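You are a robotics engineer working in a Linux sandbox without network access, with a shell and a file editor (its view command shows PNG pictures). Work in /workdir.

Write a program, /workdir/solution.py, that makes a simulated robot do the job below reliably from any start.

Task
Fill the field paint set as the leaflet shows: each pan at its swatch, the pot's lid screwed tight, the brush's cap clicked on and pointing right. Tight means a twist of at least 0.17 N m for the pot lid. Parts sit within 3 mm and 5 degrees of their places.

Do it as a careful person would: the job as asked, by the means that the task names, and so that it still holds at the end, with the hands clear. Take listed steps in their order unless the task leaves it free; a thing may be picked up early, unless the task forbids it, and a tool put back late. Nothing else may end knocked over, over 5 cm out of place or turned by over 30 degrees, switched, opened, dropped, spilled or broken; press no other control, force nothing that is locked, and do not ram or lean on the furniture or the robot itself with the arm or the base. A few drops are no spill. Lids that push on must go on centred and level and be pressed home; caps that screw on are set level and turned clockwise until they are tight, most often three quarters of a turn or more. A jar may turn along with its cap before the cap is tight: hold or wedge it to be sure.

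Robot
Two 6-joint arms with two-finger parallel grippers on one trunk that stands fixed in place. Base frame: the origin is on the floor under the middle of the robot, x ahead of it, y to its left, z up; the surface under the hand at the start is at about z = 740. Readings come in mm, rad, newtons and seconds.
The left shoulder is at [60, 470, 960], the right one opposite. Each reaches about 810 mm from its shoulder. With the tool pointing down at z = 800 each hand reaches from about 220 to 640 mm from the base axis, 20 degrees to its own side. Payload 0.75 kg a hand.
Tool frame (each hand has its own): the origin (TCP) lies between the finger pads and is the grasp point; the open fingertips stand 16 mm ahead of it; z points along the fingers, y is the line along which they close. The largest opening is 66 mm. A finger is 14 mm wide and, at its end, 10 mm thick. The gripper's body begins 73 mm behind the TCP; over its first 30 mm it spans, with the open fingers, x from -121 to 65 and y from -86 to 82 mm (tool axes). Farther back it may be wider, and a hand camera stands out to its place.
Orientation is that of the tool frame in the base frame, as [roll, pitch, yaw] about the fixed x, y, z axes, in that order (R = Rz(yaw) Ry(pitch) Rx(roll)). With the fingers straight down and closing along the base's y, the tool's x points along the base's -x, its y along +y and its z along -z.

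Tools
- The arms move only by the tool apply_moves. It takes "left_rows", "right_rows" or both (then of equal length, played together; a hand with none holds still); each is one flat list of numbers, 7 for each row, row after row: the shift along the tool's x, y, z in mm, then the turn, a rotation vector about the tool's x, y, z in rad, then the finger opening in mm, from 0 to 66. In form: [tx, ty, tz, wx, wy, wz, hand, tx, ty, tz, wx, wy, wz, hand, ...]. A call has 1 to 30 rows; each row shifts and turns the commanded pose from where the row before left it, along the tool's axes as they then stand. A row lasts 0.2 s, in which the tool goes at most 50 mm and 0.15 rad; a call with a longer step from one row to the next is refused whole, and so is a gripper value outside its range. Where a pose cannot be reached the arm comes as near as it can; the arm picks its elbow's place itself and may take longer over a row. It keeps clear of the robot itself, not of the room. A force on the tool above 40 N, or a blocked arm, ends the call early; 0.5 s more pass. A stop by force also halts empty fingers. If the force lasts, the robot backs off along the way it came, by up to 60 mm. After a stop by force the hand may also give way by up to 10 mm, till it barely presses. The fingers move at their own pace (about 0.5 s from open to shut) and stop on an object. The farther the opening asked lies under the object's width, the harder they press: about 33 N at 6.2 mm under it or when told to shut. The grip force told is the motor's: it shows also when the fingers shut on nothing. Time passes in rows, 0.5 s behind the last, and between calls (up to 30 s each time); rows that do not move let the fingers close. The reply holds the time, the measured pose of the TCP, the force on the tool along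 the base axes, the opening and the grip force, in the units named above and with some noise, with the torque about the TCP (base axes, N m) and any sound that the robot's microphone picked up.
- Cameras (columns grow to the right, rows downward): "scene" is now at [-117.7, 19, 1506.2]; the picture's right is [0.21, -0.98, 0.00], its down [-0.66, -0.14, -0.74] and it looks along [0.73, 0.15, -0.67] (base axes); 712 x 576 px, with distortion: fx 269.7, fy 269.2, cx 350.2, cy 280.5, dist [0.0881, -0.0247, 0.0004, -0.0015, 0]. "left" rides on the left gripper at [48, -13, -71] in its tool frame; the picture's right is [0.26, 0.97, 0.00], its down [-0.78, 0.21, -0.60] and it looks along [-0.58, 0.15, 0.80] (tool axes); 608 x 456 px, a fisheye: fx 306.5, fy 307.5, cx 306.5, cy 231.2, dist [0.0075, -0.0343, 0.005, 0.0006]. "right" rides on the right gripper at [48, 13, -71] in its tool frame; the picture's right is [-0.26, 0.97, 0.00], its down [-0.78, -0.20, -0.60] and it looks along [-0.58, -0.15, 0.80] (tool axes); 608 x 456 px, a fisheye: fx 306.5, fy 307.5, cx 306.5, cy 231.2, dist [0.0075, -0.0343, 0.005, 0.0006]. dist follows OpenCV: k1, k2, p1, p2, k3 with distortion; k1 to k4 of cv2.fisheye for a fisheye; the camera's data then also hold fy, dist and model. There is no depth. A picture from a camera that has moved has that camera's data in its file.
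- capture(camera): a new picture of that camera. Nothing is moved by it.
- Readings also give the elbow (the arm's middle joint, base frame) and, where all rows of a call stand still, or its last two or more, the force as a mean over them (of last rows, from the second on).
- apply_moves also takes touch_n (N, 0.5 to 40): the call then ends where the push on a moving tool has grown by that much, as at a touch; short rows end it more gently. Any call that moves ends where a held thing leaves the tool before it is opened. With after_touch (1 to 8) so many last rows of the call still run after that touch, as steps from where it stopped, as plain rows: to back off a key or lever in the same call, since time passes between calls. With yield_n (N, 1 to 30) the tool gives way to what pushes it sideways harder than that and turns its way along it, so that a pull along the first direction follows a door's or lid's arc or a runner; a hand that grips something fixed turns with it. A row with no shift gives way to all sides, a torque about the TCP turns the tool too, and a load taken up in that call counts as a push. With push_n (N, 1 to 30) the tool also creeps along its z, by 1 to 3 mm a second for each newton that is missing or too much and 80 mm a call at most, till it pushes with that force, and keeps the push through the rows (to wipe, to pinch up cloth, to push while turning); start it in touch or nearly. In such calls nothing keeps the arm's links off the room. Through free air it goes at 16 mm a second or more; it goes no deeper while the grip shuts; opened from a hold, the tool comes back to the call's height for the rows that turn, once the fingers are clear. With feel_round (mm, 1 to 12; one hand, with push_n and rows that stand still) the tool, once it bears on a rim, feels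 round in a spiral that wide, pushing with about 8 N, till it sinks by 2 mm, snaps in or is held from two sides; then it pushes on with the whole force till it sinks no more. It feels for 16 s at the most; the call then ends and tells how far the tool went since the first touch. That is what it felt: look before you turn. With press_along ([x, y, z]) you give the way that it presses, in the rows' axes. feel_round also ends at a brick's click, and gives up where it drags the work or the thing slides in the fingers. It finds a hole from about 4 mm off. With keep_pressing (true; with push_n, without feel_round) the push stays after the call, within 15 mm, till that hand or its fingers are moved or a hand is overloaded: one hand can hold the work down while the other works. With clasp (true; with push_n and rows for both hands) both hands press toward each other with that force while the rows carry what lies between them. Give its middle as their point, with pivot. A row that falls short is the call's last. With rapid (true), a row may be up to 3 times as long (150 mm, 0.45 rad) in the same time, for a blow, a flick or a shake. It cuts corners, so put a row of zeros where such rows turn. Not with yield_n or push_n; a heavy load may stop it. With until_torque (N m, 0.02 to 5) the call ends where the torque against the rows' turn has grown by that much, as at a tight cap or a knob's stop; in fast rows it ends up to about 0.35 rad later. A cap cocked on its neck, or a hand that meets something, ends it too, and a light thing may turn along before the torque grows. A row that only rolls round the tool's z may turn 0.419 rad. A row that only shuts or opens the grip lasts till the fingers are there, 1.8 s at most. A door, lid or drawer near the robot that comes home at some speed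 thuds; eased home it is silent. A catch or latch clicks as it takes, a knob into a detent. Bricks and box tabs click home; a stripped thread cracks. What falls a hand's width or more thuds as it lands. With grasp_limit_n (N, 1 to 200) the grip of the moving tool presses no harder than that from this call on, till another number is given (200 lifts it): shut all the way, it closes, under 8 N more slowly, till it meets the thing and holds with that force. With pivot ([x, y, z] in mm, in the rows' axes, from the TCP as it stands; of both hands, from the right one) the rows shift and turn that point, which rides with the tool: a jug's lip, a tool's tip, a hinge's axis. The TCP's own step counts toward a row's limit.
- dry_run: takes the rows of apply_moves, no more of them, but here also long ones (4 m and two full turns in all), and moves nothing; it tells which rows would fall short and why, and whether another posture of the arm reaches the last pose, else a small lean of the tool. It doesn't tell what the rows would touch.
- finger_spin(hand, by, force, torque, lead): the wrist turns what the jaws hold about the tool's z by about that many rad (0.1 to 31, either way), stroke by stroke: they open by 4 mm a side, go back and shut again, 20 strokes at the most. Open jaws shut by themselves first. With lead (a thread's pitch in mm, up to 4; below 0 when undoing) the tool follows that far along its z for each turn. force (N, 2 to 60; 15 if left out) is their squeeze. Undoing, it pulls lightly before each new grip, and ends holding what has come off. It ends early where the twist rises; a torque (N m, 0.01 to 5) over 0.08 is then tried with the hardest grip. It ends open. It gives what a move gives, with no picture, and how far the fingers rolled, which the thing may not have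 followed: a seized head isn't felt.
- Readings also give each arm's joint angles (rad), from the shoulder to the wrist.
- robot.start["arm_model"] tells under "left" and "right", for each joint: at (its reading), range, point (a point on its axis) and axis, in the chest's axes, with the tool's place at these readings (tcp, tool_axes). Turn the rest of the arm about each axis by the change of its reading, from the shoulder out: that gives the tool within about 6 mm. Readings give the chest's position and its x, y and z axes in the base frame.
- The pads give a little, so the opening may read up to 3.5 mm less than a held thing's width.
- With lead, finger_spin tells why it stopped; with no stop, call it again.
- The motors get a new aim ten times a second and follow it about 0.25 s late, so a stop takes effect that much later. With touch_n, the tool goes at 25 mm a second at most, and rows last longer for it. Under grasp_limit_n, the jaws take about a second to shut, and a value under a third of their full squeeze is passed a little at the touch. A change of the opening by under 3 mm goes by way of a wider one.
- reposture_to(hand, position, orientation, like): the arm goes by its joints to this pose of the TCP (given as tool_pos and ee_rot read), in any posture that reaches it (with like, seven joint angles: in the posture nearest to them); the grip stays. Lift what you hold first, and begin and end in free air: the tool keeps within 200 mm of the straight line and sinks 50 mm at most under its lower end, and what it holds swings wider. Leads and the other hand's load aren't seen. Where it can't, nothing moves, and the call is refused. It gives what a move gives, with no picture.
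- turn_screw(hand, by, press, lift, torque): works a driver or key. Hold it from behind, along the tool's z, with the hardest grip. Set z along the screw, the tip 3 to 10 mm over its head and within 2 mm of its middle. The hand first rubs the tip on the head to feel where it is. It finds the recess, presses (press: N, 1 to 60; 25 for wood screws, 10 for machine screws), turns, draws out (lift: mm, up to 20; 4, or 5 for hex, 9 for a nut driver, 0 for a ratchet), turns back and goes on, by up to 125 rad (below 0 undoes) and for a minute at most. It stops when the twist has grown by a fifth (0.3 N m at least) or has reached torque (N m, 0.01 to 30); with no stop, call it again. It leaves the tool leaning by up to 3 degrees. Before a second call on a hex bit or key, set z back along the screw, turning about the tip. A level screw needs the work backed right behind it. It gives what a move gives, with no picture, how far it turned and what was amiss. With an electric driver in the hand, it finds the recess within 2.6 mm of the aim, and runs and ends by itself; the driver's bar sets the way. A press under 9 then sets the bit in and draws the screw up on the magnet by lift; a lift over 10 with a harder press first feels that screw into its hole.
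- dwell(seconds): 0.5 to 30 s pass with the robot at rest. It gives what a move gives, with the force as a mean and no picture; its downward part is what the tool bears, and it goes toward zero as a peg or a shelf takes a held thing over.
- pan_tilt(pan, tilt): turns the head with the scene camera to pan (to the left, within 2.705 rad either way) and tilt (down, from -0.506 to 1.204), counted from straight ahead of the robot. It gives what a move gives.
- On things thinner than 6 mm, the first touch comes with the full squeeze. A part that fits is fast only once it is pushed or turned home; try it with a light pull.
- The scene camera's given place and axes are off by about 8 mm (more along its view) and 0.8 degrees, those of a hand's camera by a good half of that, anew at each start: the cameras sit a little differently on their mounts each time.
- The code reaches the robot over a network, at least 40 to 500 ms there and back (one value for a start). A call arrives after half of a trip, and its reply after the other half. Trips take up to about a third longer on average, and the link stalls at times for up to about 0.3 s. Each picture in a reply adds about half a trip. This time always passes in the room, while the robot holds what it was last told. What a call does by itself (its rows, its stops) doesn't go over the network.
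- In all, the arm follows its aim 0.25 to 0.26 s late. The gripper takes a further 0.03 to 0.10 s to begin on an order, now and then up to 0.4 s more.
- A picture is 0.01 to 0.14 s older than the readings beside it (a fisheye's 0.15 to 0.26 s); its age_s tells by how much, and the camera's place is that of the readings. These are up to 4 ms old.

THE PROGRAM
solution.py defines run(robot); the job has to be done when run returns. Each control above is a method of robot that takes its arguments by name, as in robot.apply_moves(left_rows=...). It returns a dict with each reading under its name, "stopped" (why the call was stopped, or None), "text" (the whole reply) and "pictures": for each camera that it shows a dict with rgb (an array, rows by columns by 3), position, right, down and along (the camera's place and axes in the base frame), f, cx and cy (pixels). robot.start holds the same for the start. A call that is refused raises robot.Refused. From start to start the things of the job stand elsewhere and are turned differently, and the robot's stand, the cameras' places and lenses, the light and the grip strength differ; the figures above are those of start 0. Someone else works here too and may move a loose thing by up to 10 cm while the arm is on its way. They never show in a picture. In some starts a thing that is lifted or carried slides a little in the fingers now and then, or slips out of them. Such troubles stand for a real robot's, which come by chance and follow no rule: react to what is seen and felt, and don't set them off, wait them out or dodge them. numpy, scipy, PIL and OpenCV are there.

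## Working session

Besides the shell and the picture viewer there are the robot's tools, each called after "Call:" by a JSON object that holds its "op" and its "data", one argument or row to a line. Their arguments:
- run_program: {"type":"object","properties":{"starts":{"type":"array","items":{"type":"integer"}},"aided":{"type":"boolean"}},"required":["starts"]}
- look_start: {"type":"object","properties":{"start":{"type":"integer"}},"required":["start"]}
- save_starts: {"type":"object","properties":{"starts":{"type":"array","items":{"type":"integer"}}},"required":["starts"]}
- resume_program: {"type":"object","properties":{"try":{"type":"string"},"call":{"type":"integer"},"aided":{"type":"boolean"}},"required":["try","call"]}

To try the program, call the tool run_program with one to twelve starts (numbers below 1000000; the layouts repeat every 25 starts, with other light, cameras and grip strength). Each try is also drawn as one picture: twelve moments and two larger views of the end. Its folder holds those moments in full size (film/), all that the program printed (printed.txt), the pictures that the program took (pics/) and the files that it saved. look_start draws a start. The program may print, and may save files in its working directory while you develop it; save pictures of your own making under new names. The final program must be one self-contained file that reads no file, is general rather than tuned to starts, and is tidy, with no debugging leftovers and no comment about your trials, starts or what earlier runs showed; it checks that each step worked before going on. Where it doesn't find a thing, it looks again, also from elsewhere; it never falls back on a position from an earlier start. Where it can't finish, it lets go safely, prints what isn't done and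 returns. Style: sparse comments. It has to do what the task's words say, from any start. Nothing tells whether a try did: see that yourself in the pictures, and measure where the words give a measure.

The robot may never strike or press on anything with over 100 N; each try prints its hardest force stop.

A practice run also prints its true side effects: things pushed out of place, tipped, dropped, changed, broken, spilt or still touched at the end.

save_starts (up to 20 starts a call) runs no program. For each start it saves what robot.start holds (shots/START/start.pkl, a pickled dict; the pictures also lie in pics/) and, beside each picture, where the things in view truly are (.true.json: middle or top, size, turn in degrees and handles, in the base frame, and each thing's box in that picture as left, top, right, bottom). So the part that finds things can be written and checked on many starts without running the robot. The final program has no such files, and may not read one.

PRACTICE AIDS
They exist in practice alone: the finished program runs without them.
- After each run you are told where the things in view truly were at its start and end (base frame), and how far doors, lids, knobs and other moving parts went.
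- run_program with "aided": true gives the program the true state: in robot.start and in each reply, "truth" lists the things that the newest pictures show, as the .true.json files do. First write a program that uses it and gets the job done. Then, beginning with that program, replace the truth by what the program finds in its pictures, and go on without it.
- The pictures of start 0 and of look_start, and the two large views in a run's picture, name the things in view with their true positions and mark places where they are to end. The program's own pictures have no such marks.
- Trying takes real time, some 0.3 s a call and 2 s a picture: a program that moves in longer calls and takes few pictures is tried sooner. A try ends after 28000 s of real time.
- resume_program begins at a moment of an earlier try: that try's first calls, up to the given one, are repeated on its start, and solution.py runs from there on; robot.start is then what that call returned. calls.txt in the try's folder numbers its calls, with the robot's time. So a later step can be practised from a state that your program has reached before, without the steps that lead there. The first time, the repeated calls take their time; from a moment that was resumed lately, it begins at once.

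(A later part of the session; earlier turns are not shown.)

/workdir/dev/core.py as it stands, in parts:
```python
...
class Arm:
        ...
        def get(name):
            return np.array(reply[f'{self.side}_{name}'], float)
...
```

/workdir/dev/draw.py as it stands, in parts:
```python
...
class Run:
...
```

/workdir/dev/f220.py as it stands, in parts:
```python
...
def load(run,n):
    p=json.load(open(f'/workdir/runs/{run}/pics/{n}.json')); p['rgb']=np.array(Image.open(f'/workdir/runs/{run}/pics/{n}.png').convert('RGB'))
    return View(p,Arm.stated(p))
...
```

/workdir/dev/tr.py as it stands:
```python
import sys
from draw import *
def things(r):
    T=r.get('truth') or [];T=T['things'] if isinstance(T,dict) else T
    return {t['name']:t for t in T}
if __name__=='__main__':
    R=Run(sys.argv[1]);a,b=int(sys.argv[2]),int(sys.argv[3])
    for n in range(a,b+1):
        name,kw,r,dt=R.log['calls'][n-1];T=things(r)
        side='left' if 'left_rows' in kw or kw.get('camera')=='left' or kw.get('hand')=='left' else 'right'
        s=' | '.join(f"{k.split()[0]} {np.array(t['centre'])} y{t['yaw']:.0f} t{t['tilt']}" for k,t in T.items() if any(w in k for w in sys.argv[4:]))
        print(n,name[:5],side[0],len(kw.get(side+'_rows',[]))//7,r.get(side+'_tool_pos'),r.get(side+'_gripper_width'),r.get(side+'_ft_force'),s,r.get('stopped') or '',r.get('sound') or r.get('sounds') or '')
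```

Call:
{"op": "run_program", "data": {
  "starts": [220,245,104,107,108,111],
  "aided": true
}}

```text
start 220: the program ran to its end; ended at 508 s after 204 calls; force stops 0; side effects: none; picture: runs/035_start220/film.png
truly, at the start (base frame, mm): paint set base middle [342.0, 22.0, 760.0], turned -89.0 degrees; yellow full pan middle [536.0, 50.0, 757.0], turned -80.0 degrees; orange full pan middle [461.0, -42.0, 757.0], turned -155.0 degrees; red full pan middle [536.0, 102.0, 757.0], turned -103.0 degrees; pink full pan middle [522.0, -120.0, 757.0], turned 63.0 degrees; purple full pan middle [454.0, 20.0, 757.0], turned 23.0 degrees; blue full pan middle [538.0, -54.0, 757.0], turned -103.0 degrees; teal full pan middle [471.0, 128.0, 757.0], turned -80.0 degrees; green full pan middle [537.0, -2.0, 757.0], turned -85.0 degrees; brown full pan middle [471.0, 76.0, 757.0], turned -85.0 degrees; mixing plate middle [417.0, 289.0, 758.0], turned 143.0 degrees; grey eraser middle [419.0, -265.0, 755.0], turned -26.0 degrees; water pot middle [323.0, -146.0, 771.0], turned 14.0 degrees; pocket brush middle [328.0, 181.0, 765.0], turned -89.0 degrees; pot lid middle [414.0, -141.0, 757.0], turned -83.0 degrees; brush cap middle [321.0, 246.0, 765.0], turned -89.0 degrees
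truly, at the end (base frame, mm): paint set base middle [340.0, 23.0, 760.0], turned -92.0 degrees; yellow full pan middle [537.0, 50.0, 757.0], turned -80.0 degrees; orange full pan middle [462.0, -42.0, 757.0], turned -155.0 degrees; red full pan middle [536.0, 102.0, 757.0], turned -103.0 degrees; pink full pan middle [522.0, -120.0, 757.0], turned 63.0 degrees; purple full pan middle [454.0, 20.0, 757.0], turned 23.0 degrees; blue full pan middle [538.0, -54.0, 757.0], turned -103.0 degrees; teal full pan middle [471.0, 127.0, 757.0], turned -80.0 degrees; green full pan middle [537.0, -2.0, 757.0], turned -85.0 degrees; brown full pan middle [471.0, 75.0, 757.0], turned -85.0 degrees; mixing plate middle [417.0, 289.0, 758.0], turned 143.0 degrees; grey eraser middle [419.0, -266.0, 755.0], turned -26.0 degrees; water pot middle [310.0, -53.0, 784.0], turned 12.0 degrees; pocket brush middle [268.0, -12.0, 770.0], turned 178.0 degrees; pot lid middle [414.0, -141.0, 757.0], turned -83.0 degrees; brush cap middle [267.0, -51.0, 770.0], turned 178.0 degrees
ok True

start 245: the program ran to its end; ended at 706 s after 291 calls; force stops 0; side effects: none; picture: runs/035_start245/film.png
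truly, at the start (base frame, mm): paint set base middle [342.0, 22.0, 760.0], turned -89.0 degrees; yellow full pan middle [536.0, 50.0, 757.0], turned -80.0 degrees; orange full pan middle [461.0, -42.0, 757.0], turned -155.0 degrees; red full pan middle [536.0, 102.0, 757.0], turned -103.0 degrees; pink full pan middle [522.0, -120.0, 757.0], turned 63.0 degrees; purple full pan middle [454.0, 20.0, 757.0], turned 23.0 degrees; blue full pan middle [538.0, -54.0, 757.0], turned -103.0 degrees; teal full pan middle [471.0, 128.0, 757.0], turned -80.0 degrees; green full pan middle [537.0, -2.0, 757.0], turned -85.0 degrees; brown full pan middle [471.0, 76.0, 757.0], turned -85.0 degrees; mixing plate middle [417.0, 289.0, 758.0], turned 143.0 degrees; grey eraser middle [419.0, -265.0, 755.0], turned -26.0 degrees; water pot middle [323.0, -146.0, 771.0], turned 14.0 degrees; pocket brush middle [328.0, 181.0, 765.0], turned -89.0 degrees; pot lid middle [414.0, -141.0, 757.0], turned -83.0 degrees; brush cap middle [321.0, 246.0, 765.0], turned -89.0 degrees
truly, at the end (base frame, mm): paint set base middle [341.0, 20.0, 760.0], turned -90.0 degrees; yellow full pan middle [537.0, 50.0, 757.0], turned -80.0 degrees; orange full pan middle [462.0, -42.0, 757.0], turned -155.0 degrees; red full pan middle [536.0, 102.0, 757.0], turned -103.0 degrees; pink full pan middle [522.0, -120.0, 757.0], turned 63.0 degrees; purple full pan middle [454.0, 20.0, 757.0], turned 23.0 degrees; blue full pan middle [538.0, -54.0, 757.0], turned -103.0 degrees; teal full pan middle [471.0, 127.0, 757.0], turned -80.0 degrees; green full pan middle [537.0, -2.0, 757.0], turned -85.0 degrees; brown full pan middle [471.0, 75.0, 757.0], turned -85.0 degrees; mixing plate middle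 [417.0, 289.0, 758.0], turned 143.0 degrees; grey eraser middle [419.0, -265.0, 755.0], turned -26.0 degrees; water pot middle [313.0, -55.0, 784.0], turned 14.0 degrees; pocket brush middle [270.0, -17.0, 770.0], turned -180.0 degrees; pot lid middle [414.0, -141.0, 757.0], turned -83.0 degrees; brush cap middle [270.0, -57.0, 770.0], turned -180.0 degrees
ok True

start 104: the program ran to its end; ended at 345 s after 138 calls; force stops 0; side effects: none; picture: runs/035_start104/film.png
truly, at the start (base frame, mm): paint set base middle [349.0, -88.0, 760.0], turned 94.0 degrees; yellow full pan middle [573.0, -10.0, 757.0], turned -79.0 degrees; orange full pan middle [511.0, -90.0, 757.0], turned -79.0 degrees; red full pan middle [556.0, 91.0, 757.0], turned 83.0 degrees; pink full pan middle [517.0, -214.0, 757.0], turned -70.0 degrees; purple full pan middle [509.0, -38.0, 757.0], turned -102.0 degrees; blue full pan middle [533.0, -144.0, 757.0], turned -72.0 degrees; teal full pan middle [459.0, 98.0, 757.0], turned 79.0 degrees; green full pan middle [575.0, -62.0, 757.0], turned -84.0 degrees; brown full pan middle [508.0, 14.0, 757.0], turned -84.0 degrees; mixing plate middle [418.0, 258.0, 755.0], turned 145.0 degrees; grey eraser middle [575.0, 44.0, 758.0], turned -163.0 degrees; water pot middle [350.0, -279.0, 771.0], turned -38.0 degrees; pocket brush middle [362.0, 117.0, 765.0], turned -88.0 degrees; pot lid middle [451.0, -240.0, 757.0], turned -88.0 degrees; brush cap middle [354.0, 182.0, 765.0], turned -88.0 degrees
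truly, at the end (base frame, mm): paint set base middle [349.0, -89.0, 760.0], turned 94.0 degrees; yellow full pan middle [574.0, -9.0, 757.0], turned -79.0 degrees; orange full pan middle [511.0, -90.0, 757.0], turned -79.0 degrees; red full pan middle [556.0, 91.0, 757.0], turned 83.0 degrees; pink full pan middle [517.0, -213.0, 757.0], turned -70.0 degrees; purple full pan middle [509.0, -38.0, 757.0], turned -102.0 degrees; blue full pan middle [533.0, -144.0, 757.0], turned -72.0 degrees; teal full pan middle [459.0, 98.0, 757.0], turned 79.0 degrees; green full pan middle [575.0, -61.0, 757.0], turned -84.0 degrees; brown full pan middle [508.0, 14.0, 757.0], turned -84.0 degrees; mixing plate middle [418.0, 259.0, 755.0], turned 145.0 degrees; grey eraser middle [575.0, 45.0, 758.0], turned -163.0 degrees; water pot middle [372.0, -11.0, 784.0], turned -36.0 degrees; pocket brush middle [417.0, -46.0, 770.0], turned 4.0 degrees; pot lid middle [451.0, -240.0, 757.0], turned -88.0 degrees; brush cap middle [415.0, -7.0, 770.0], turned 4.0 degrees
ok True

start 107: the program ran to its end; ended at 377 s after 158 calls; force stops 0; side effects: none; picture: runs/035_start107/film.png
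truly, at the start (base frame, mm): paint set base middle [371.0, -6.0, 760.0], turned -89.0 degrees; yellow full pan middle [565.0, 23.0, 757.0], turned -80.0 degrees; orange full pan middle [487.0, -87.0, 757.0], turned 173.0 degrees; red full pan middle [576.0, 82.0, 757.0], turned 168.0 degrees; pink full pan middle [516.0, -153.0, 757.0], turned 24.0 degrees; purple full pan middle [501.0, -4.0, 757.0], turned -103.0 degrees; blue full pan middle [582.0, -110.0, 757.0], turned 57.0 degrees; teal full pan middle [489.0, 94.0, 757.0], turned 148.0 degrees; green full pan middle [566.0, -29.0, 757.0], turned -85.0 degrees; brown full pan middle [500.0, 48.0, 757.0], turned -85.0 degrees; mixing plate middle [538.0, 240.0, 758.0], turned 12.0 degrees; grey eraser middle [557.0, -256.0, 758.0], turned 171.0 degrees; water pot middle [310.0, -183.0, 771.0], turned 129.0 degrees; pocket brush middle [356.0, 153.0, 765.0], turned -89.0 degrees; pot lid middle [437.0, -253.0, 757.0], turned -133.0 degrees; brush cap middle [349.0, 217.0, 765.0], turned -89.0 degrees
truly, at the end (base frame, mm): paint set base middle [371.0, -7.0, 760.0], turned -89.0 degrees; yellow full pan middle [565.0, 23.0, 757.0], turned -80.0 degrees; orange full pan middle [487.0, -88.0, 757.0], turned 173.0 degrees; red full pan middle [576.0, 82.0, 757.0], turned 168.0 degrees; pink full pan middle [516.0, -153.0, 757.0], turned 24.0 degrees; purple full pan middle [501.0, -4.0, 757.0], turned -103.0 degrees; blue full pan middle [583.0, -110.0, 757.0], turned 57.0 degrees; teal full pan middle [489.0, 93.0, 757.0], turned 148.0 degrees; green full pan middle [566.0, -29.0, 757.0], turned -85.0 degrees; brown full pan middle [500.0, 48.0, 757.0], turned -85.0 degrees; mixing plate middle [538.0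, 239.0, 758.0], turned 12.0 degrees; grey eraser middle [557.0, -256.0, 758.0], turned 171.0 degrees; water pot middle [344.0, -83.0, 784.0], turned 133.0 degrees; pocket brush middle [301.0, -46.0, 770.0], turned -178.0 degrees; pot lid middle [437.0, -254.0, 757.0], turned -133.0 degrees; brush cap middle [302.0, -85.0, 770.0], turned -178.0 degrees
ok True

start 108: the program ran to its end; ended at 351 s after 144 calls; force stops 0; side effects: none; picture: runs/035_start108/film.png
truly, at the start (base frame, mm): paint set base middle [340.0, -60.0, 760.0], turned -90.0 degrees; yellow full pan middle [535.0, -34.0, 757.0], turned -81.0 degrees; orange full pan middle [470.0, -112.0, 757.0], turned -81.0 degrees; red full pan middle [564.0, 18.0, 757.0], turned 141.0 degrees; pink full pan middle [501.0, -156.0, 757.0], turned -65.0 degrees; purple full pan middle [456.0, -53.0, 757.0], turned -25.0 degrees; blue full pan middle [535.0, -219.0, 757.0], turned 91.0 degrees; teal full pan middle [457.0, 51.0, 757.0], turned -41.0 degrees; green full pan middle [551.0, -80.0, 757.0], turned -34.0 degrees; brown full pan middle [470.0, -8.0, 757.0], turned -86.0 degrees; mixing plate middle [434.0, 242.0, 753.0], turned -170.0 degrees; grey eraser middle [369.0, -349.0, 755.0], turned 45.0 degrees; water pot middle [282.0, -253.0, 771.0], turned -8.0 degrees; pocket brush middle [328.0, 99.0, 765.0], turned -90.0 degrees; pot lid middle [441.0, -278.0, 757.0], turned 2.0 degrees; brush cap middle [322.0, 164.0, 765.0], turned -90.0 degrees
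truly, at the end (base frame, mm): paint set base middle [339.0, -62.0, 760.0], turned -90.0 degrees; yellow full pan middle [535.0, -34.0, 757.0], turned -81.0 degrees; orange full pan middle [470.0, -112.0, 757.0], turned -81.0 degrees; red full pan middle [564.0, 18.0, 757.0], turned 141.0 degrees; pink full pan middle [501.0, -156.0, 757.0], turned -65.0 degrees; purple full pan middle [456.0, -53.0, 757.0], turned -25.0 degrees; blue full pan middle [535.0, -219.0, 757.0], turned 91.0 degrees; teal full pan middle [457.0, 51.0, 757.0], turned -41.0 degrees; green full pan middle [551.0, -80.0, 757.0], turned -34.0 degrees; brown full pan middle [470.0, -8.0, 757.0], turned -86.0 degrees; mixing plate middle [434.0, 242.0, 753.0], turned -170.0 degrees; grey eraser middle [369.0, -350.0, 755.0], turned 45.0 degrees; water pot middle [311.0, -138.0, 784.0], turned -10.0 degrees; pocket brush middle [268.0, -99.0, 770.0], turned 180.0 degrees; pot lid middle [441.0, -278.0, 757.0], turned 2.0 degrees; brush cap middle [268.0, -138.0, 770.0], turned 180.0 degrees
ok True

start 111: the program ran to its end; ended at 355 s after 130 calls; force stops 0; side effects: none; picture: runs/035_start111/film.png
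truly, at the start (base frame, mm): paint set base middle [390.0, -10.0, 760.0], turned -90.0 degrees; yellow full pan middle [585.0, 16.0, 757.0], turned -81.0 degrees; orange full pan middle [506.0, -75.0, 757.0], turned -17.0 degrees; red full pan middle [578.0, 116.0, 757.0], turned -71.0 degrees; pink full pan middle [521.0, -165.0, 757.0], turned 31.0 degrees; purple full pan middle [526.0, -20.0, 757.0], turned -47.0 degrees; blue full pan middle [561.0, -106.0, 757.0], turned -70.0 degrees; teal full pan middle [520.0, 94.0, 757.0], turned -81.0 degrees; green full pan middle [585.0, -36.0, 757.0], turned -86.0 degrees; brown full pan middle [513.0, 31.0, 757.0], turned -152.0 degrees; mixing plate middle [335.0, 303.0, 754.0], turned 129.0 degrees; grey eraser middle [302.0, -229.0, 758.0], turned -84.0 degrees; water pot middle [371.0, -194.0, 771.0], turned -93.0 degrees; pocket brush middle [378.0, 149.0, 765.0], turned -90.0 degrees; pot lid middle [434.0, -257.0, 757.0], turned -158.0 degrees; brush cap middle [372.0, 214.0, 765.0], turned -90.0 degrees
truly, at the end (base frame, mm): paint set base middle [390.0, -11.0, 760.0], turned -90.0 degrees; yellow full pan middle [585.0, 16.0, 757.0], turned -81.0 degrees; orange full pan middle [506.0, -75.0, 757.0], turned -17.0 degrees; red full pan middle [578.0, 116.0, 757.0], turned -71.0 degrees; pink full pan middle [521.0, -165.0, 757.0], turned 31.0 degrees; purple full pan middle [526.0, -20.0, 757.0], turned -47.0 degrees; blue full pan middle [561.0, -106.0, 757.0], turned -70.0 degrees; teal full pan middle [520.0, 94.0, 757.0], turned -81.0 degrees; green full pan middle [585.0, -36.0, 757.0], turned -86.0 degrees; brown full pan middle [513.0, 31.0, 757.0], turned -152.0 degrees; mixing plate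 middle [335.0, 303.0, 754.0], turned 129.0 degrees; grey eraser middle [302.0, -229.0, 758.0], turned -84.0 degrees; water pot middle [362.0, -86.0, 784.0], turned -91.0 degrees; pocket brush middle [318.0, -48.0, 770.0], turned -180.0 degrees; pot lid middle [434.0, -257.0, 757.0], turned -158.0 degrees; brush cap middle [318.0, -87.0, 770.0], turned -180.0 degrees
ok True
```

```bash
cd /workdir/runs; for d in 035_*; do echo "== $d"; grep -E "==|TROUBLE|STOPPED|slide|slid|sits|seek|set down" $d/log.txt | cut -c1-100 | awk 'NR>2' | head -48; done | head -170
```

```text
== 035_start104
 61  221s == brush
 78  258s   sits brush [4.81 0.81 0.41] [-0.02  0.85 -0.08] 1.00 0.88 78
 78  258s == cap
 87  283s   set down cap [339.47  54.71 757.  ] 45.00
 94  298s == cap
105  331s     slide 56 [0.2  0.36 0.23] [0. 0. 0.] base [348.0, -89.0, 760.0] y94 t0 | brush [415.0,
106  332s     slide 56 [-0.55 -0.24  0.37] [ 0.   -0.21 -0.16] base [348.0, -89.0, 760.0] y94 t0 | b
107  334s     slide 50 [ 0.3  -0.13  0.07] [ 0.   -0.07 -0.42] base [348.0, -89.0, 760.0] y94 t0 | b
108  337s     slide 42 [0.53 0.21 0.01] [ 0.    0.01 -0.47] base [348.0, -89.0, 760.0] y94 t0 | brus
109  341s     slide 34 [ 0.83 -0.26 -0.26] [ 0.   -0.11 -0.47] base [348.0, -89.0, 760.0] y94 t0 | b
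110  344s     slide 26 [ 0.63 -0.49 -0.23] [ 0.    0.04 -0.29] base [348.0, -89.0, 760.0] y94 t0 | b
113  348s     slid base [348.0, -89.0, 760.0] y94 t0 | brush [417.0, -46.0, 770.0] y4 t90 | cap [412
113  348s == cap
119  378s   sits brush [-1.55 -0.33  0.07] [-0.17 -0.73 -0.23] 0.89 1.00 119
119  378s   sits cap [25.58  0.94 -0.13] [ 0.05 -0.39 -0.05] 0.92 1.00 119
135  460s   sits pot [ 0.26 -0.32  0.45] [ 0.66  0.26 -0.14] 0.92 0.96 135
135  461s   sits brush [-0.05  0.12  0.65] [-0.14  0.38 -0.11] 0.84 1.00 135
== 035_start107
 84  267s == brush
101  300s   sits brush [3.96 0.62 0.13] [ 0.16  1.32 -0.12] 0.87 1.00 101
101  300s == cap
110  327s   set down cap [449.94 159.6  757.  ] -90.00
117  343s == cap
129  369s     slide 56 [1.14 0.5  0.03] [0. 0. 0.] base [371.0, -7.0, 760.0] y-89 t0 | brush [301.0,
130  371s     slide 56 [1.61 1.86 0.71] [ 0.   -0.3  -0.02] base [371.0, -7.0, 760.0] y-89 t0 | brus
131  373s     slide 50 [ 2.26 -0.52  1.06] [ 0.   -1.41 -0.52] base [371.0, -7.0, 760.0] y-89 t0 | b
132  376s     slide 42 [ 2.27 -0.29  0.34] [ 0.   -1.1  -1.26] base [371.0, -7.0, 760.0] y-89 t0 | b
133  380s     slide 34 [ 1.85  0.7  -0.52] [ 0.   -0.92 -1.49] base [371.0, -7.0, 760.0] y-89 t0 | b
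134  384s     slide 26 [ 1.72  0.4  -0.68] [ 0.   -1.34 -1.13] base [371.0, -7.0, 760.0] y-89 t0 | b
137  387s     slid base [371.0, -7.0, 760.0] y-89 t0 | brush [301.0, -46.0, 770.0] y-178 t90 | cap [
137  387s == cap
142  411s   sits brush [-1.45 -0.4   0.08] [ 0.14 -0.77  0.65] 0.98 1.00 142
142  411s   sits cap [28.65 -0.05 -0.01] [-0.07  0.36 -0.32] 0.75 1.00 142
157  486s   sits pot [-0.02  0.16  0.52] [ 0.61 -0.05  0.41] 0.91 0.85 157
157  486s   sits brush [-0.58 -0.22  0.46] [-0.04 -0.89  0.17] 0.82 1.00 157
== 035_start108
 60  211s == brush
 78  245s   sits brush [ 6.8   0.45 -0.01] [0.16 1.73 0.38] 0.86 1.00 78
 78  245s == cap
 90  271s   set down cap [377.24 112.1  757.  ] -112.50
 97  284s == cap
112  320s     slide 56 [ 0.8   0.13 -0.85] [0. 0. 0.] base [339.0, -61.0, 760.0] y-90 t0 | brush [26
113  322s     slide 56 [ 0.02 -0.65  1.37] [ 0.   -0.08  0.59] base [339.0, -61.0, 760.0] y-90 t0 | 
114  324s     slide 50 [ 1.73  0.06 -1.92] [ 0.    0.31 -0.36] base [339.0, -61.0, 760.0] y-90 t0 | 
115  327s     slide 42 [ 2.19 -0.77 -1.07] [0.   0.28 0.98] base [339.0, -61.0, 760.0] y-90 t0 | bru
116  331s     slide 34 [ 1.94 -1.02 -0.36] [0.   0.74 1.73] base [339.0, -61.0, 760.0] y-90 t0 | bru
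117  335s     slide 26 [2.15 0.5  0.7 ] [0.   1.35 1.98] base [339.0, -61.0, 760.0] y-90 t0 | brush 
120  339s     slid base [339.0, -61.0, 760.0] y-90 t0 | brush [268.0, -99.0, 770.0] y180 t90 | cap [
120  339s == cap
126  365s   sits brush [-0.68  0.31  0.11] [0.05 0.02 0.32] 0.94 1.00 126
126  365s   sits cap [28.43  0.4  -0.06] [-0.01 -0.58  0.29] 0.80 1.00 126
143  450s   sits pot [0.03 0.67 0.49] [-0.04  0.22 -0.12] 0.88 1.00 143
143  450s   sits brush [-0.08  0.38  0.48] [0.03 0.79 0.11] 0.97 1.00 143
== 035_start111
 56  220s == brush
 72  258s   sits brush [ 4.07 -0.51  0.1 ] [ 0.11  0.66 -0.16] 0.88 1.00 72
 72  258s == cap
 81  290s   set down cap [467.6  154.34 757.  ] -90.00
 88  307s == cap
 99  334s     slide 56 [ 0.99 -0.08  3.23] [0. 0. 0.] base [390.0, -10.0, 760.0] y-90 t0 | brush [31
100  337s     slide 56 [1.73 0.3  0.88] [ 0.    0.05 -2.26] base [390.0, -10.0, 760.0] y-90 t0 | bru
101  340s     slide 50 [ 0.75 -0.07 -2.23] [ 0.   -0.13 -2.87] base [390.0, -10.0, 760.0] y-90 t0 | 
102  343s     slide 42 [ 0.72  0.24 -1.  ] [ 0.   -0.09 -1.31] base [390.0, -10.0, 760.0] y-90 t0 | 
103  346s     slide 34 [ 0.4   0.4  -0.54] [ 0.   -0.24 -0.61] base [390.0, -10.0, 760.0] y-90 t0 | 
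104  350s     slide 26 [ 0.55  0.11 -1.31] [ 0.   -0.48 -0.24] base [390.0, -10.0, 760.0] y-90 t0 | 
107  353s     slid base [390.0, -10.0, 760.0] y-90 t0 | brush [318.0, -48.0, 770.0] y180 t90 | cap [
107  353s == cap
112  380s   sits brush [-0.86 -0.72  0.04] [ 0.11 -0.15 -0.01] 0.94 1.00 112
112  380s   sits cap [27.91 -0.4  -0.06] [-0.23 -0.24  0.43] 0.71 1.00 112
129  473s   sits pot [-0.11  0.45  0.38] [ 0.26  0.04 -0.17] 0.86 0.81 129
129  473s   sits brush [-1.06 -0.49  0.44] [-0.19 -2.14 -0.21] 0.89 1.00 129
== 035_start220
 67  246s == brush
 84  281s   sits brush [ 4.42 -0.25  0.19] [ 0.32  1.22 -0.24] 0.72 1.00 84
 84  281s == cap
 93  312s   set down cap [399.93 190.15 757.  ] -67.50
100  326s == cap
112  353s     slide 56 [ 1.16 -0.34  1.13] [0. 0. 0.] base [339.0, 18.0, 760.0] y-90 t0 | brush [268
113  354s     slide 56 [ 0.78  0.01 -2.13] [ 0.    0.2  -0.79] base [339.0, 18.0, 760.0] y-90 t0 | b
114  357s     slide 50 [ 1.03 -0.2   0.75] [0.  0.2 0.7] base [339.0, 18.0, 760.0] y-90 t0 | brush [
115  360s     slide 42 [ 1.96 -0.88  2.64] [0.   0.32 0.17] base [339.0, 19.0, 760.0] y-90 t0 | brus
116  365s     slide 34 [ 3.57 -0.72  1.62] [ 0.    0.85 -1.68] base [340.0, 23.0, 760.0] y-92 t0 | b
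117  369s     slide 26 [ 2.1   0.7  -0.29] [ 0.    1.29 -2.81] base [340.0, 23.0, 760.0] y-92 t0 | b
120  373s     slid base [340.0, 23.0, 760.0] y-92 t0 | brush [268.0, -7.0, 771.0] y177 t94 | cap [26
120  373s == cap
125  401s   sits brush [-11.23   1.05   0.45] [ 0.1   1.75 -0.46] 0.92 1.00 125
125  401s   sits cap [39.26 -0.39 -0.07] [ 0.12 -1.2   5.71] 0.66 1.00 125
125  401s   TROUBLE the cap was not seen in line with the brush
126  405s == cap
140  440s   set down cap [ 327.93 -145.85  757.  ] -22.50
147  459s == cap
162  489s   sits brush [4.33 0.19 0.32] [-0.23  0.76 -0.43] 0.94 1.00 162
162  489s == cap
173  518s     slide 56 [0.91 0.31 0.9 ] [0. 0. 0.] base [340.0, 23.0, 760.0] y-92 t0 | brush [267.0,
174  520s     slide 56 [0.33 0.69 0.01] [ 0.   -0.18 -0.63] base [340.0, 23.0, 760.0] y-92 t0 | brus
175  523s     slide 50 [-0.26 -0.09  0.11] [ 0.   -0.6  -0.63] base [340.0, 23.0, 760.0] y-92 t0 | b
176  525s     slide 42 [ 0.96  0.34 -0.14] [ 0.   -0.54 -0.71] base [340.0, 23.0, 760.0] y-92 t0 | b
177  528s     slide 34 [ 1.83  0.24 -0.19] [ 0.   -0.75 -0.61] base [340.0, 23.0, 760.0] y-92 t0 | b
178  532s     slide 26 [-0.69 -0.72 -0.86] [ 0.   -0.89 -0.48] base [340.0, 23.0, 760.0] y-92 t0 | b
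181  534s     slid base [340.0, 23.0, 760.0] y-92 t0 | brush [267.0, -17.0, 770.0] y178 t90 | cap [2
181  534s == cap
187  555s   sits brush [2.7  0.14 0.14] [-0.14 -1.44 -0.64] 0.89 1.00 187
187  555s   sits cap [25.35 -0.14  0.02] [ 0.07  0.68 -0.93] 0.74 1.00 187
201  615s   sits pot [0.75 0.58 0.75] [-0.01  0.38 -0.12] 0.97 1.00 201
201  615s   sits brush [0.02 0.39 0.68] [0.1  0.48 0.24] 0.99 1.00 201
== 035_start245
 56  211s == brush
 72  243s   sits brush [ 2.89 -0.7   0.  ] [ 0.21  1.41 -0.08] 0.88 1.00 72
 72  243s == cap
 81  269s   set down cap [400.86 188.99 757.  ] -67.50
 88  285s == cap
 99  312s     slide 56 [ 0.45 -0.63  6.23] [0. 0. 0.] base [341.0, 21.0, 760.0] y-90 t0 | brush [269
108  334s     slide 56 [-0.   -0.1  10.72] [0. 0. 0.] base [341.0, 21.0, 760.0] y-90 t0 | brush [269
116  353s     slide 56 [-0.37 -1.37 10.16] [0. 0. 0.] base [341.0, 21.0, 760.0] y-90 t0 | brush [269
118  359s   set down cap [400.86 188.99 757.  ] -67.50
125  380s == cap
138  416s     slide 56 [ 0.64 -0.26  8.08] [0. 0. 0.] base [341.0, 21.0, 760.0] y-90 t0 | brush [269
144  433s     slide 56 [-0.02 -0.4   9.87] [0. 0. 0.] base [341.0, 21.0, 760.0] y-90 t0 | brush [269
151  452s     slide 56 [0.15 0.23 8.62] [0. 0. 0.] base [341.0, 21.0, 760.0] y-90 t0 | brush [269.0,
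153  458s   set down cap [400.86 188.99 757.  ] -67.50
160  478s == cap
173  504s     slide 56 [ 1.59 -0.2   7.39] [0. 0. 0.] base [341.0, 21.0, 760.0] y-90 t0 | brush [269
181  519s     slide 56 [-0.41 -0.16  8.11] [0. 0. 0.] base [341.0, 21.0, 760.0] y-90 t0 | brush [269
188  532s     slide 56 [ 0.03 -0.31  8.18] [0. 0. 0.] base [341.0, 21.0, 760.0] y-90 t0 | brush [269
190  537s   set down cap [400.86 188.99 757.  ] -67.50
197  553s == cap
206  574s   set down cap [400.86 188.99 757.  ] -67.50
213  587s == cap
224  608s     slide 56 [-0.42 -0.33  7.99] [0. 0. 0.] base [341.0, 21.0, 760.0] y-90 t0 | brush [269
232  623s     slide 56 [0.16 1.02 9.26] [0. 0. 0.] base [341.0, 21.0, 760.0] y-90 t0 | brush [269.0,
242  641s     slide 56 [-0.07  0.58 10.42] [0. 0. 0.] base [341.0, 21.0, 760.0] y-90 t0 | brush [269
244  645s   set down cap [400.86 188.99 757.  ] -67.50
251  661s == cap
262  686s     slide 56 [1.12 0.   0.07] [0. 0. 0.] base [341.0, 21.0, 760.0] y-90 t0 | brush [269.0,
263  689s     slide 56 [-0.59  0.61  1.21] [ 0.   -0.   -0.05] base [341.0, 21.0, 760.0] y-90 t0 | b
264  691s     slide 50 [0.06 0.4  0.49] [ 0.   -0.37 -0.9 ] base [341.0, 21.0, 760.0] y-90 t0 | brus
265  694s     slide 42 [-0.12 -0.16 -0.6 ] [ 0.   -0.61 -1.24] base [341.0, 21.0, 760.0] y-90 t0 | b
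266  697s     slide 34 [ 0.24 -0.15  0.22] [ 0.   -0.51 -0.82] base [341.0, 21.0, 760.0] y-90 t0 | b
267  700s     slide 26 [ 0.61  0.28 -0.17] [ 0.   -0.43 -0.98] base [341.0, 21.0, 760.0] y-90 t0 | b
270  705s     slid base [341.0, 21.0, 760.0] y-90 t0 | brush [270.0, -19.0, 770.0] y-180 t90 | cap [
270  705s == cap
275  728s   sits brush [0.36 0.04 0.08] [ 0.03 -0.61 -0.06] 0.95 1.00 275
275  729s   sits cap [26.99 -0.67 -0.06] [ 0.02 -0.54 -0.52] 0.81 1.00 275
290  812s   sits pot [-0.52  0.52  0.3 ] [ 0.43 -0.39  0.55] 0.92 0.81 290
290  812s   sits brush [-0.97 -0.48  0.28] [-0.15 -1.54 -0.4 ] 0.97 1.00 290
```

```bash
cd /workdir/runs; sed -n '/^ 88 /,/^118 /p' 035_start245/log.txt | cut -c1-200; sed -n '/^251 /,/^262 /p' 035_start245/log.txt | cut -c1-200; ls 035_start245 035_start245/pics | head -60; cat ../dev/t31.py | head -40
```

```text
 88  285s     spot cap [402.74 190.15 758.83] -67.75 0.14 1.00 1.00
 88  285s == cap
 88  286s   plan cap left 4.84 lean 8.00 skew 0.00 None
 90  288s     spot cap [402.87 189.97 759.01] -67.81 0.11 1.00 1.00
 90  289s   plan cap left 3.42 lean 8.00 skew 0.00 None
 92  292s     at grip [ 0.38 -0.92  0.5 ] -0.55 [ 0.6 -0.4  1.2]
 93  294s     width 11.00 12.00
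 95  298s     held [ 1.48 -0.1  -1.25] [-0.02  0.48  0.02] 1.00 0.71 95
 97  306s     held [ 0.05 -0.03 -0.05] [ 0.01 -0.12  0.02] 0.95 0.71 97
 97  306s     base [342.08  19.64 767.78] -88.95 0.39 0.98 348
 98  311s     aim [-0.36 -0.17  0.36] [-0.04  0.2   0.07]
 99  312s     slide 56 [ 0.45 -0.63  6.23] [0. 0. 0.] base [341.0, 21.0, 760.0] y-90 t0 | brush [269.0, -19.0, 770.0] y-180 t90 | cap [271.0, -113.0, 782.0] y179 t84
103  321s     held [ 0.   -0.01 -0.02] [-0.01 -0.12 -0.11] 0.99 0.71 103
103  321s     base [342.06  19.59 767.89] -88.99 0.38 0.97 349
104  326s     aim [-1.84 -1.54  3.45] [-0.06  0.36 -0.1 ]
105  327s     aim [-1.94  2.34 -4.51] [ 0.45  0.2  -0.23]
106  330s     aim [ 1.95 -2.26  8.94] [-0.66 -0.29  0.08]
107  332s     aim [ 0.3  -0.03  3.29] [-0.17 -0.15  0.23]
108  334s     slide 56 [-0.   -0.1  10.72] [0. 0. 0.] base [341.0, 21.0, 760.0] y-90 t0 | brush [269.0, -19.0, 770.0] y-180 t90 | cap [271.0, -113.0, 781.0] y179 t84
112  342s     held [ 0.01 -0.03 -0.02] [-0.01 -0.09 -0.07] 0.99 0.71 112
112  343s     base [341.78  19.67 768.08] -89.01 0.43 0.97 347
113  347s     aim [0.11 0.51 3.56] [-0.06 -0.01  0.02]
114  349s     aim [-0.01 -0.1   4.26] [-0.05 -0.01  0.06]
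115  350s     aim [-1.15  0.65  1.94] [0.13 0.1  0.16]
116  353s     slide 56 [-0.37 -1.37 10.16] [0. 0. 0.] base [341.0, 21.0, 760.0] y-90 t0 | brush [269.0, -19.0, 770.0] y-180 t90 | cap [270.0, -112.0, 780.0] y179 t84
118  359s   set down cap [400.86 188.99 757.  ] -67.50
251  661s     spot cap [400.78 187.09 758.91] -67.78 0.11 1.00 1.00
251  661s == cap
251  661s   plan cap left 9.71 lean 8.00 skew 0.00 None
253  663s     spot cap [401.14 187.26 758.93] -67.79 0.12 1.00 1.00
253  664s   plan cap left 9.48 lean 8.00 skew 0.00 None
255  668s     at grip [ 0.98 -0.48  0.64] -0.77 [0.  0.4 1.4]
256  670s     width 11.20 12.00
258  673s     held [ 0.12 -0.16  0.04] [-0.03  0.01 -0.24] 1.00 0.70 258
260  679s     held [ 0.11 -0.02  0.03] [ 0.01 -0.02  0.04] 0.91 0.70 260
260  679s     base [341.95  19.67 768.04] -88.98 0.44 0.97 348
261  684s     aim [-0.29  0.25  0.5 ] [ 0.11 -0.19 -0.24]
262  686s     slide 56 [1.12 0.   0.07] [0. 0. 0.] base [341.0, 21.0, 760.0] y-90 t0 | brush [269.0, -19.0, 770.0] y-180 t90 | cap [271.0, -114.0, 772.0] y-180 t86
035_start245:
calls.txt
film
film.png
log.pkl
log.txt
pics
printed.txt
solution.py

035_start245/pics:
000_left.json
000_left.png
000_right.json
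000_right.png
000_scene.json
000_scene.png
004_left.json
004_left.png
006_left.json
006_left.png
009_left.json
009_left.png
012_left.json
012_left.png
014_left.json
014_left.png
017_left.json
017_left.png
021_right.json
021_right.png
024_right.json
024_right.png
027_right.json
027_right.png
029_right.json
029_right.png
032_right.json
032_right.png
035_right.json
035_right.png
037_right.json
037_right.png
040_right.json
040_right.png
044_right.json
044_right.png
048_left.json
048_left.png
050_left.json
050_left.png
054_right.json
054_right.png
060_right.json
060_right.png
063_right.json
063_right.png
073_right.json
073_right.png
077_left.json
from tr import *
# plan for things that lie on the base
def scene(R,n):
    st=[kw for m,kw in R.notes('scene') if m<=n][-1];arms=list(R.arms.values())
    for a in arms:
        g=[kw for m,kw in R.notes('go') if m<=n and kw['side']==a.side][-1];a.q,a.offset=g['q'],g['offset']
    s=Scene(arms);s.base,s.mat,s.fixtures=st['base'],st['mat'],st['fixtures']
    if 'lid' not in st['things']: s.pot=s.join(s.pot,ShutPot())
    if 'cap' not in st['things']: s.brush=s.join(s.brush,CappedBrush())
    for t in s.things: t.__dict__.update(st['things'][t.name])
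    return s
if __name__=='__main__':
  for nm,n,name in (('025_start16',142,'red pan'),('025_start16',145,'red pan'),('025_start16',487,'brush'),('025_start4',529,'brush')):
    s=scene(Run(nm),n);t=[t for t in s.things if t.name==name][0]
    c,a,g,rest=s.plan(t);print(nm,n,t.pose[:3,3],tilt_of(t.pose)/DEG,c,a.side,slant(g)/DEG,g[:3,3],rest is not None)
```

```bash
cd /workdir/dev; export OMP_NUM_THREADS=1 OPENBLAS_NUM_THREADS=1; cat tr.py | head -40; cat > w1.py <<'EOF'
from t31 import *
R=Run('035_start245')
for n in (98,99,104,105,106,107,108,115,116,261,262):
    name,kw,r,_=R.log['calls'][n-1]
    print(n,name,[k for k in kw],r['left_tool_pos'],np.round(r['left_ee_rot'],2),'F',r['left_ft_force'],'q',np.round(r['left_joint angles'],2),'elbow',r['left_elbow'])
print(R.log['calls'][98][2]['text'])
print(R.log['calls'][105][2]['text'])
print(R.log['start']['arm_model']['left'])
EOF
timeout 100 python3 w1.py | cut -c1-900
```

```text
import sys
from draw import *
def things(r):
    T=r.get('truth') or [];T=T['things'] if isinstance(T,dict) else T
    return {t['name']:t for t in T}
if __name__=='__main__':
    R=Run(sys.argv[1]);a,b=int(sys.argv[2]),int(sys.argv[3])
    for n in range(a,b+1):
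        name,kw,r,dt=R.log['calls'][n-1];T=things(r)
        side='left' if 'left_rows' in kw or kw.get('camera')=='left' or kw.get('hand')=='left' else 'right'
        s=' | '.join(f"{k.split()[0]} {np.array(t['centre'])} y{t['yaw']:.0f} t{t['tilt']}" for k,t in T.items() if any(w in k for w in sys.argv[4:]))
        print(n,name[:5],side[0],len(kw.get(side+'_rows',[]))//7,r.get(side+'_tool_pos'),r.get(side+'_gripper_width'),r.get(side+'_ft_force'),s,r.get('stopped') or '',r.get('sound') or r.get('sounds') or '')
98 apply_moves ['left_rows'] [265.4, -135.9, 794.0] [2.8 0.2 1.5] F [-2.3, 6.7, 0.2] q [ 1.32  1.06  0.    0.77 -0.31  1.04 -0.17] elbow [131.6, 190.4, 1054.9]
99 apply_moves ['left_rows'] [265.2, -136.2, 791.8] [2.8 0.2 1.5] F [0.3, 0.0, 1.6] q [ 1.32  1.07  0.    0.76 -0.31  1.04 -0.17] elbow [131.7, 184.8, 1056.0]
104 apply_moves ['left_rows'] [263.9, -137.2, 792.2] [2.8  0.2  1.49] F [-1.5, 8.0, 0.3] q [ 1.33  1.07  0.    0.75 -0.3   1.04 -0.17] elbow [130.6, 185.6, 1050.8]
105 apply_moves ['left_rows'] [263.7, -133.5, 784.3] [2.8  0.19 1.49] F [0.6, -4.7, -0.7] q [ 1.33  1.07  0.    0.78 -0.31  1.02 -0.16] elbow [130.6, 185.6, 1050.8]
106 apply_moves ['left_rows'] [267.4, -137.9, 797.7] [2.79 0.21 1.49] F [0.5, -1.0, 0.8] q [ 1.32  1.06  0.    0.76 -0.31  1.03 -0.16] elbow [130.3, 188.0, 1055.6]
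107 apply_moves ['left_rows'] [265.8, -135.8, 792.1] [2.79 0.2  1.5 ] F [0.0, 3.3, 1.2] q [ 1.33  1.06  0.    0.77 -0.31  1.03 -0.16] elbow [129.8, 189.1, 1052.6]
108 apply_moves ['left_rows'] [265.6, -135.8, 791.6] [2.79 0.2  1.5 ] F [-0.2, 2.0, 1.9] q [ 1.33  1.07  0.    0.77 -0.31  1.03 -0.16] elbow [132.6, 187.4, 1054.3]
115 apply_moves ['left_rows'] [264.2, -135.1, 790.8] [2.8  0.19 1.5 ] F [-2.3, 6.7, 1.4] q [ 1.33  1.07  0.    0.76 -0.31  1.04 -0.16] elbow [129.4, 186.4, 1052.7]
116 apply_moves ['left_rows'] [264.1, -135.4, 790.9] [2.8  0.19 1.5 ] F [-1.9, 5.7, 1.0] q [ 1.33  1.07  0.    0.76 -0.31  1.04 -0.16] elbow [128.3, 190.0, 1050.2]
261 apply_moves ['left_rows'] [267.3, -132.7, 789.2] [2.93 0.2  1.51] F [-2.1, 7.8, 0.1] q [ 1.28  1.09  0.    0.7  -0.14  1.1  -0.28] elbow [145.8, 190.2, 1047.4]
262 apply_moves ['left_rows'] [267.6, -133.8, 781.1] [2.94 0.21 1.52] F [0.6, -3.0, 3.1] q [ 1.28  1.1   0.    0.71 -0.14  1.07 -0.28] elbow [145.0, 187.5, 1041.5]
time_s: 270.2
left_tool_pos: [265.2, -136.2, 791.8]
left_ee_rot: [2.8, 0.199, 1.498]
left_ft_force: [0.3, 0.0, 1.6]
left_moment: [0.05, 0.01, 0.03]
left_gripper_width: 11.0
left_gripper_force: 22.9
left_joint angles: [1.325, 1.066, 0.0, 0.761, -0.307, 1.038, -0.166]
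left_elbow: [131.7, 184.8, 1056.0]
left hand out of reach, approached as far as the arm can: row 2 (row 2: the arm would meet the robot's body; short by 4.0 mm and 0.0 rad)
right_tool_pos: [291.0, -415.0, 953.0]
right_ee_rot: [3.065, -0.045, 3.093]
right_ft_force: [0.6, 0.2, -0.9]
right_moment: [-0.02, 0.03, -0.01]
right_gripper_width: 66.0
right_gripper_force: 0.1
right_joint angles: [0.162, -0.314, 0.0, 2.267, 0.089, 1.218, 0.18]
right_elbow: [27.2, -475.7, 1261.8]
left joints allow a turn about the tool's z of: [0.524, -2.269]
chest position: [0.1, -0.1, 960.1]
chest axes: [[1.0, 0.0, 0.0], [0.0, 1.0, 0.0], [0.0, 0.0, 1.0]]
head pan, tilt: [0.253, 0.977]
time_s: 286.1
left_tool_pos: [267.4, -137.9, 797.7]
left_ee_rot: [2.791, 0.209, 1.494]
left_ft_force: [0.5, -1.0, 0.8]
left_moment: [0.1, 0.06, 0.04]
left_gripper_width: 11.0
left_gripper_force: 22.8
left_joint angles: [1.325, 1.058, 0.0, 0.764, -0.312, 1.033, -0.164]
left_elbow: [130.3, 188.0, 1055.6]
right_tool_pos: [290.9, -415.1, 952.9]
right_ee_rot: [3.065, -0.044, 3.093]
right_ft_force: [0.6, 0.5, 0.6]
right_moment: [-0.01, -0.02, 0.0]
right_gripper_width: 66.0
right_gripper_force: 0.0
right_joint angles: [0.162, -0.314, 0.0, 2.267, 0.089, 1.218, 0.18]
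right_elbow: [26.5, -474.8, 1262.4]
left joints allow a turn about the tool's z of: [2.793, -3.142]
chest position: [0.1, -0.1, 960.1]
chest axes: [[1.0, 0.0, 0.0], [0.0, 1.0, 0.0], [0.0, 0.0, 1.0]]
head pan, tilt: [0.253, 0.977]
{'at': [1.04475, 0.18797, 0.0, 1.30638, -0.00105, 1.65876, 1.04301], 'range': [[-3.05433, 3.05433], [-1.81514, 1.22173], [0.0, 0.0], [0.03491, 3.10669], [-3.05433, 3.05433], [-1.8326, 2.19911], [-3.05433, 3.05433]], 'point': [[60.0, 470.0, -48.0], [60.0, 470.0, 0.0], [60.0, 470.0, 0.0], [117.5, 370.9, 283.6], [217.6, 198.5, 298.9], [267.7, 112.2, 306.5], [267.2, 113.3, 201.8]], 'axis': [[0.0, 0.0, -1.0], [0.8648, 0.5021, 0.0], [0.0, 0.0, 0.0], [0.8648, 0.5021, 0.0], [-0.5006, 0.8623, -0.0764], [0.8648, 0.5021, 0.0011], [0.0048, -0.0104, 0.9999]], 'slides': [False, False, False, False, False, False, False], 'tcp': [266.8, 114.3, 106.8], 'tool_axes': [[-1.0, 0.0009, 0.004], [0.0009, 0.9999, 0.0104], [-0.004, 0.0104, -0.9999]]}
```

```bash
cd /workdir/dev; export OMP_NUM_THREADS=1 OPENBLAS_NUM_THREADS=1; cat > w2.py <<'EOF'
import glob,pickle,re,collections,numpy as np
rows=[];kinds=collections.Counter()
for f in sorted(glob.glob('/workdir/runs/*/log.pkl')):
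    try: L=pickle.load(open(f,'rb'))
    except Exception as e: continue
    for n,c in enumerate(L['calls']):
        t=c[2].get('text','')
        for l in t.splitlines():
            if 'reach' in l or 'short' in l:
                side=l.split()[0]
                why=re.findall(r'row \d+: ([^;]*);',l)
                kinds[tuple(sorted(set(why)))]+=1
                if int(f.split('/')[3][:3])>=20:
                    print(f.split('/')[3],n+1,side,c[2].get(side+'_tool_pos'),c[2].get(side+'_elbow'),np.round(c[2].get(side+'_joint angles'),2),set(why),max(map(float,re.findall(r'short by ([\d.]+) mm',l)),default=0))
print(kinds)
EOF
timeout 500 python3 w2.py | cut -c1-220 | awk 'NR<=70 || /Counter/'; grep -l "robot's body" /workdir/runs/03[01]*/calls.txt | head; head -5 /workdir/runs/031_start220/calls.txt | cut -c1-200
```

```text
1 4.1 s apply_moves
2 7.2 s apply_moves
3 7.5 s capture
4 10.6 s apply_moves
5 11.0 s captureTraceback (most recent call last):
  File "/workdir/dev/w2.py", line 6, in <module>
    for n,c in enumerate(L['calls']):
                         ~^^^^^^^^^
TypeError: tuple indices must be integers or slices, not str
```

```bash
cd /workdir/dev; export OMP_NUM_THREADS=1 OPENBLAS_NUM_THREADS=1; sed -i "s/    for n,c in enumerate(L\['calls'\]):/    if not isinstance(L,dict) or 'calls' not in L: continue\n    for n,c in enumerate(L['calls']):/" w2.py; timeout 550 python3 w2.py > w2.txt; wc -l w2.txt; grep -v "035_start245" w2.txt | cut -c1-200 | tail -50
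```

```text
0 w2.txtTraceback (most recent call last):
  File "/workdir/dev/w2.py", line 15, in <module>
    print(f.split('/')[3],n+1,side,c[2].get(side+'_tool_pos'),c[2].get(side+'_elbow'),np.round(c[2].get(side+'_joint angles'),2),set(why),max(map(float,re.findall(r'short by ([\d.]+) mm',l)),default=0))
                                                                                      ~~~~~~~~^^^^^^^^^^^^^^^^^^^^^^^^^^^^^^^^^^
    return _wrapfunc(a, 'round', decimals=decimals, out=out)
    return _wrapit(obj, method, *args, **kwds)
    result = getattr(arr, method)(*args, **kwds)
TypeError: unsupported operand type(s) for *: 'NoneType' and 'float'
```

```bash
cd /workdir/dev; export OMP_NUM_THREADS=1 OPENBLAS_NUM_THREADS=1; sed -i "s/            if 'reach' in l or 'short' in l:/            if 'hand out of reach' in l:/" w2.py; timeout 550 python3 w2.py > w2.txt; wc -l w2.txt; grep -v "035_start245" w2.txt | cut -c1-200 | tail -50
```

```text
5 w2.txt
034_start220 78 left [265.8, -135.2, 790.2] [131.3, 183.3, 1052.4] [ 1.32  1.07  0.    0.76 -0.3   1.04 -0.18] {"the arm would meet the robot's body"} 5.0
Counter({("the arm would meet the robot's body",): 4, ("the arm can't take that pose from this posture",): 1})
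```

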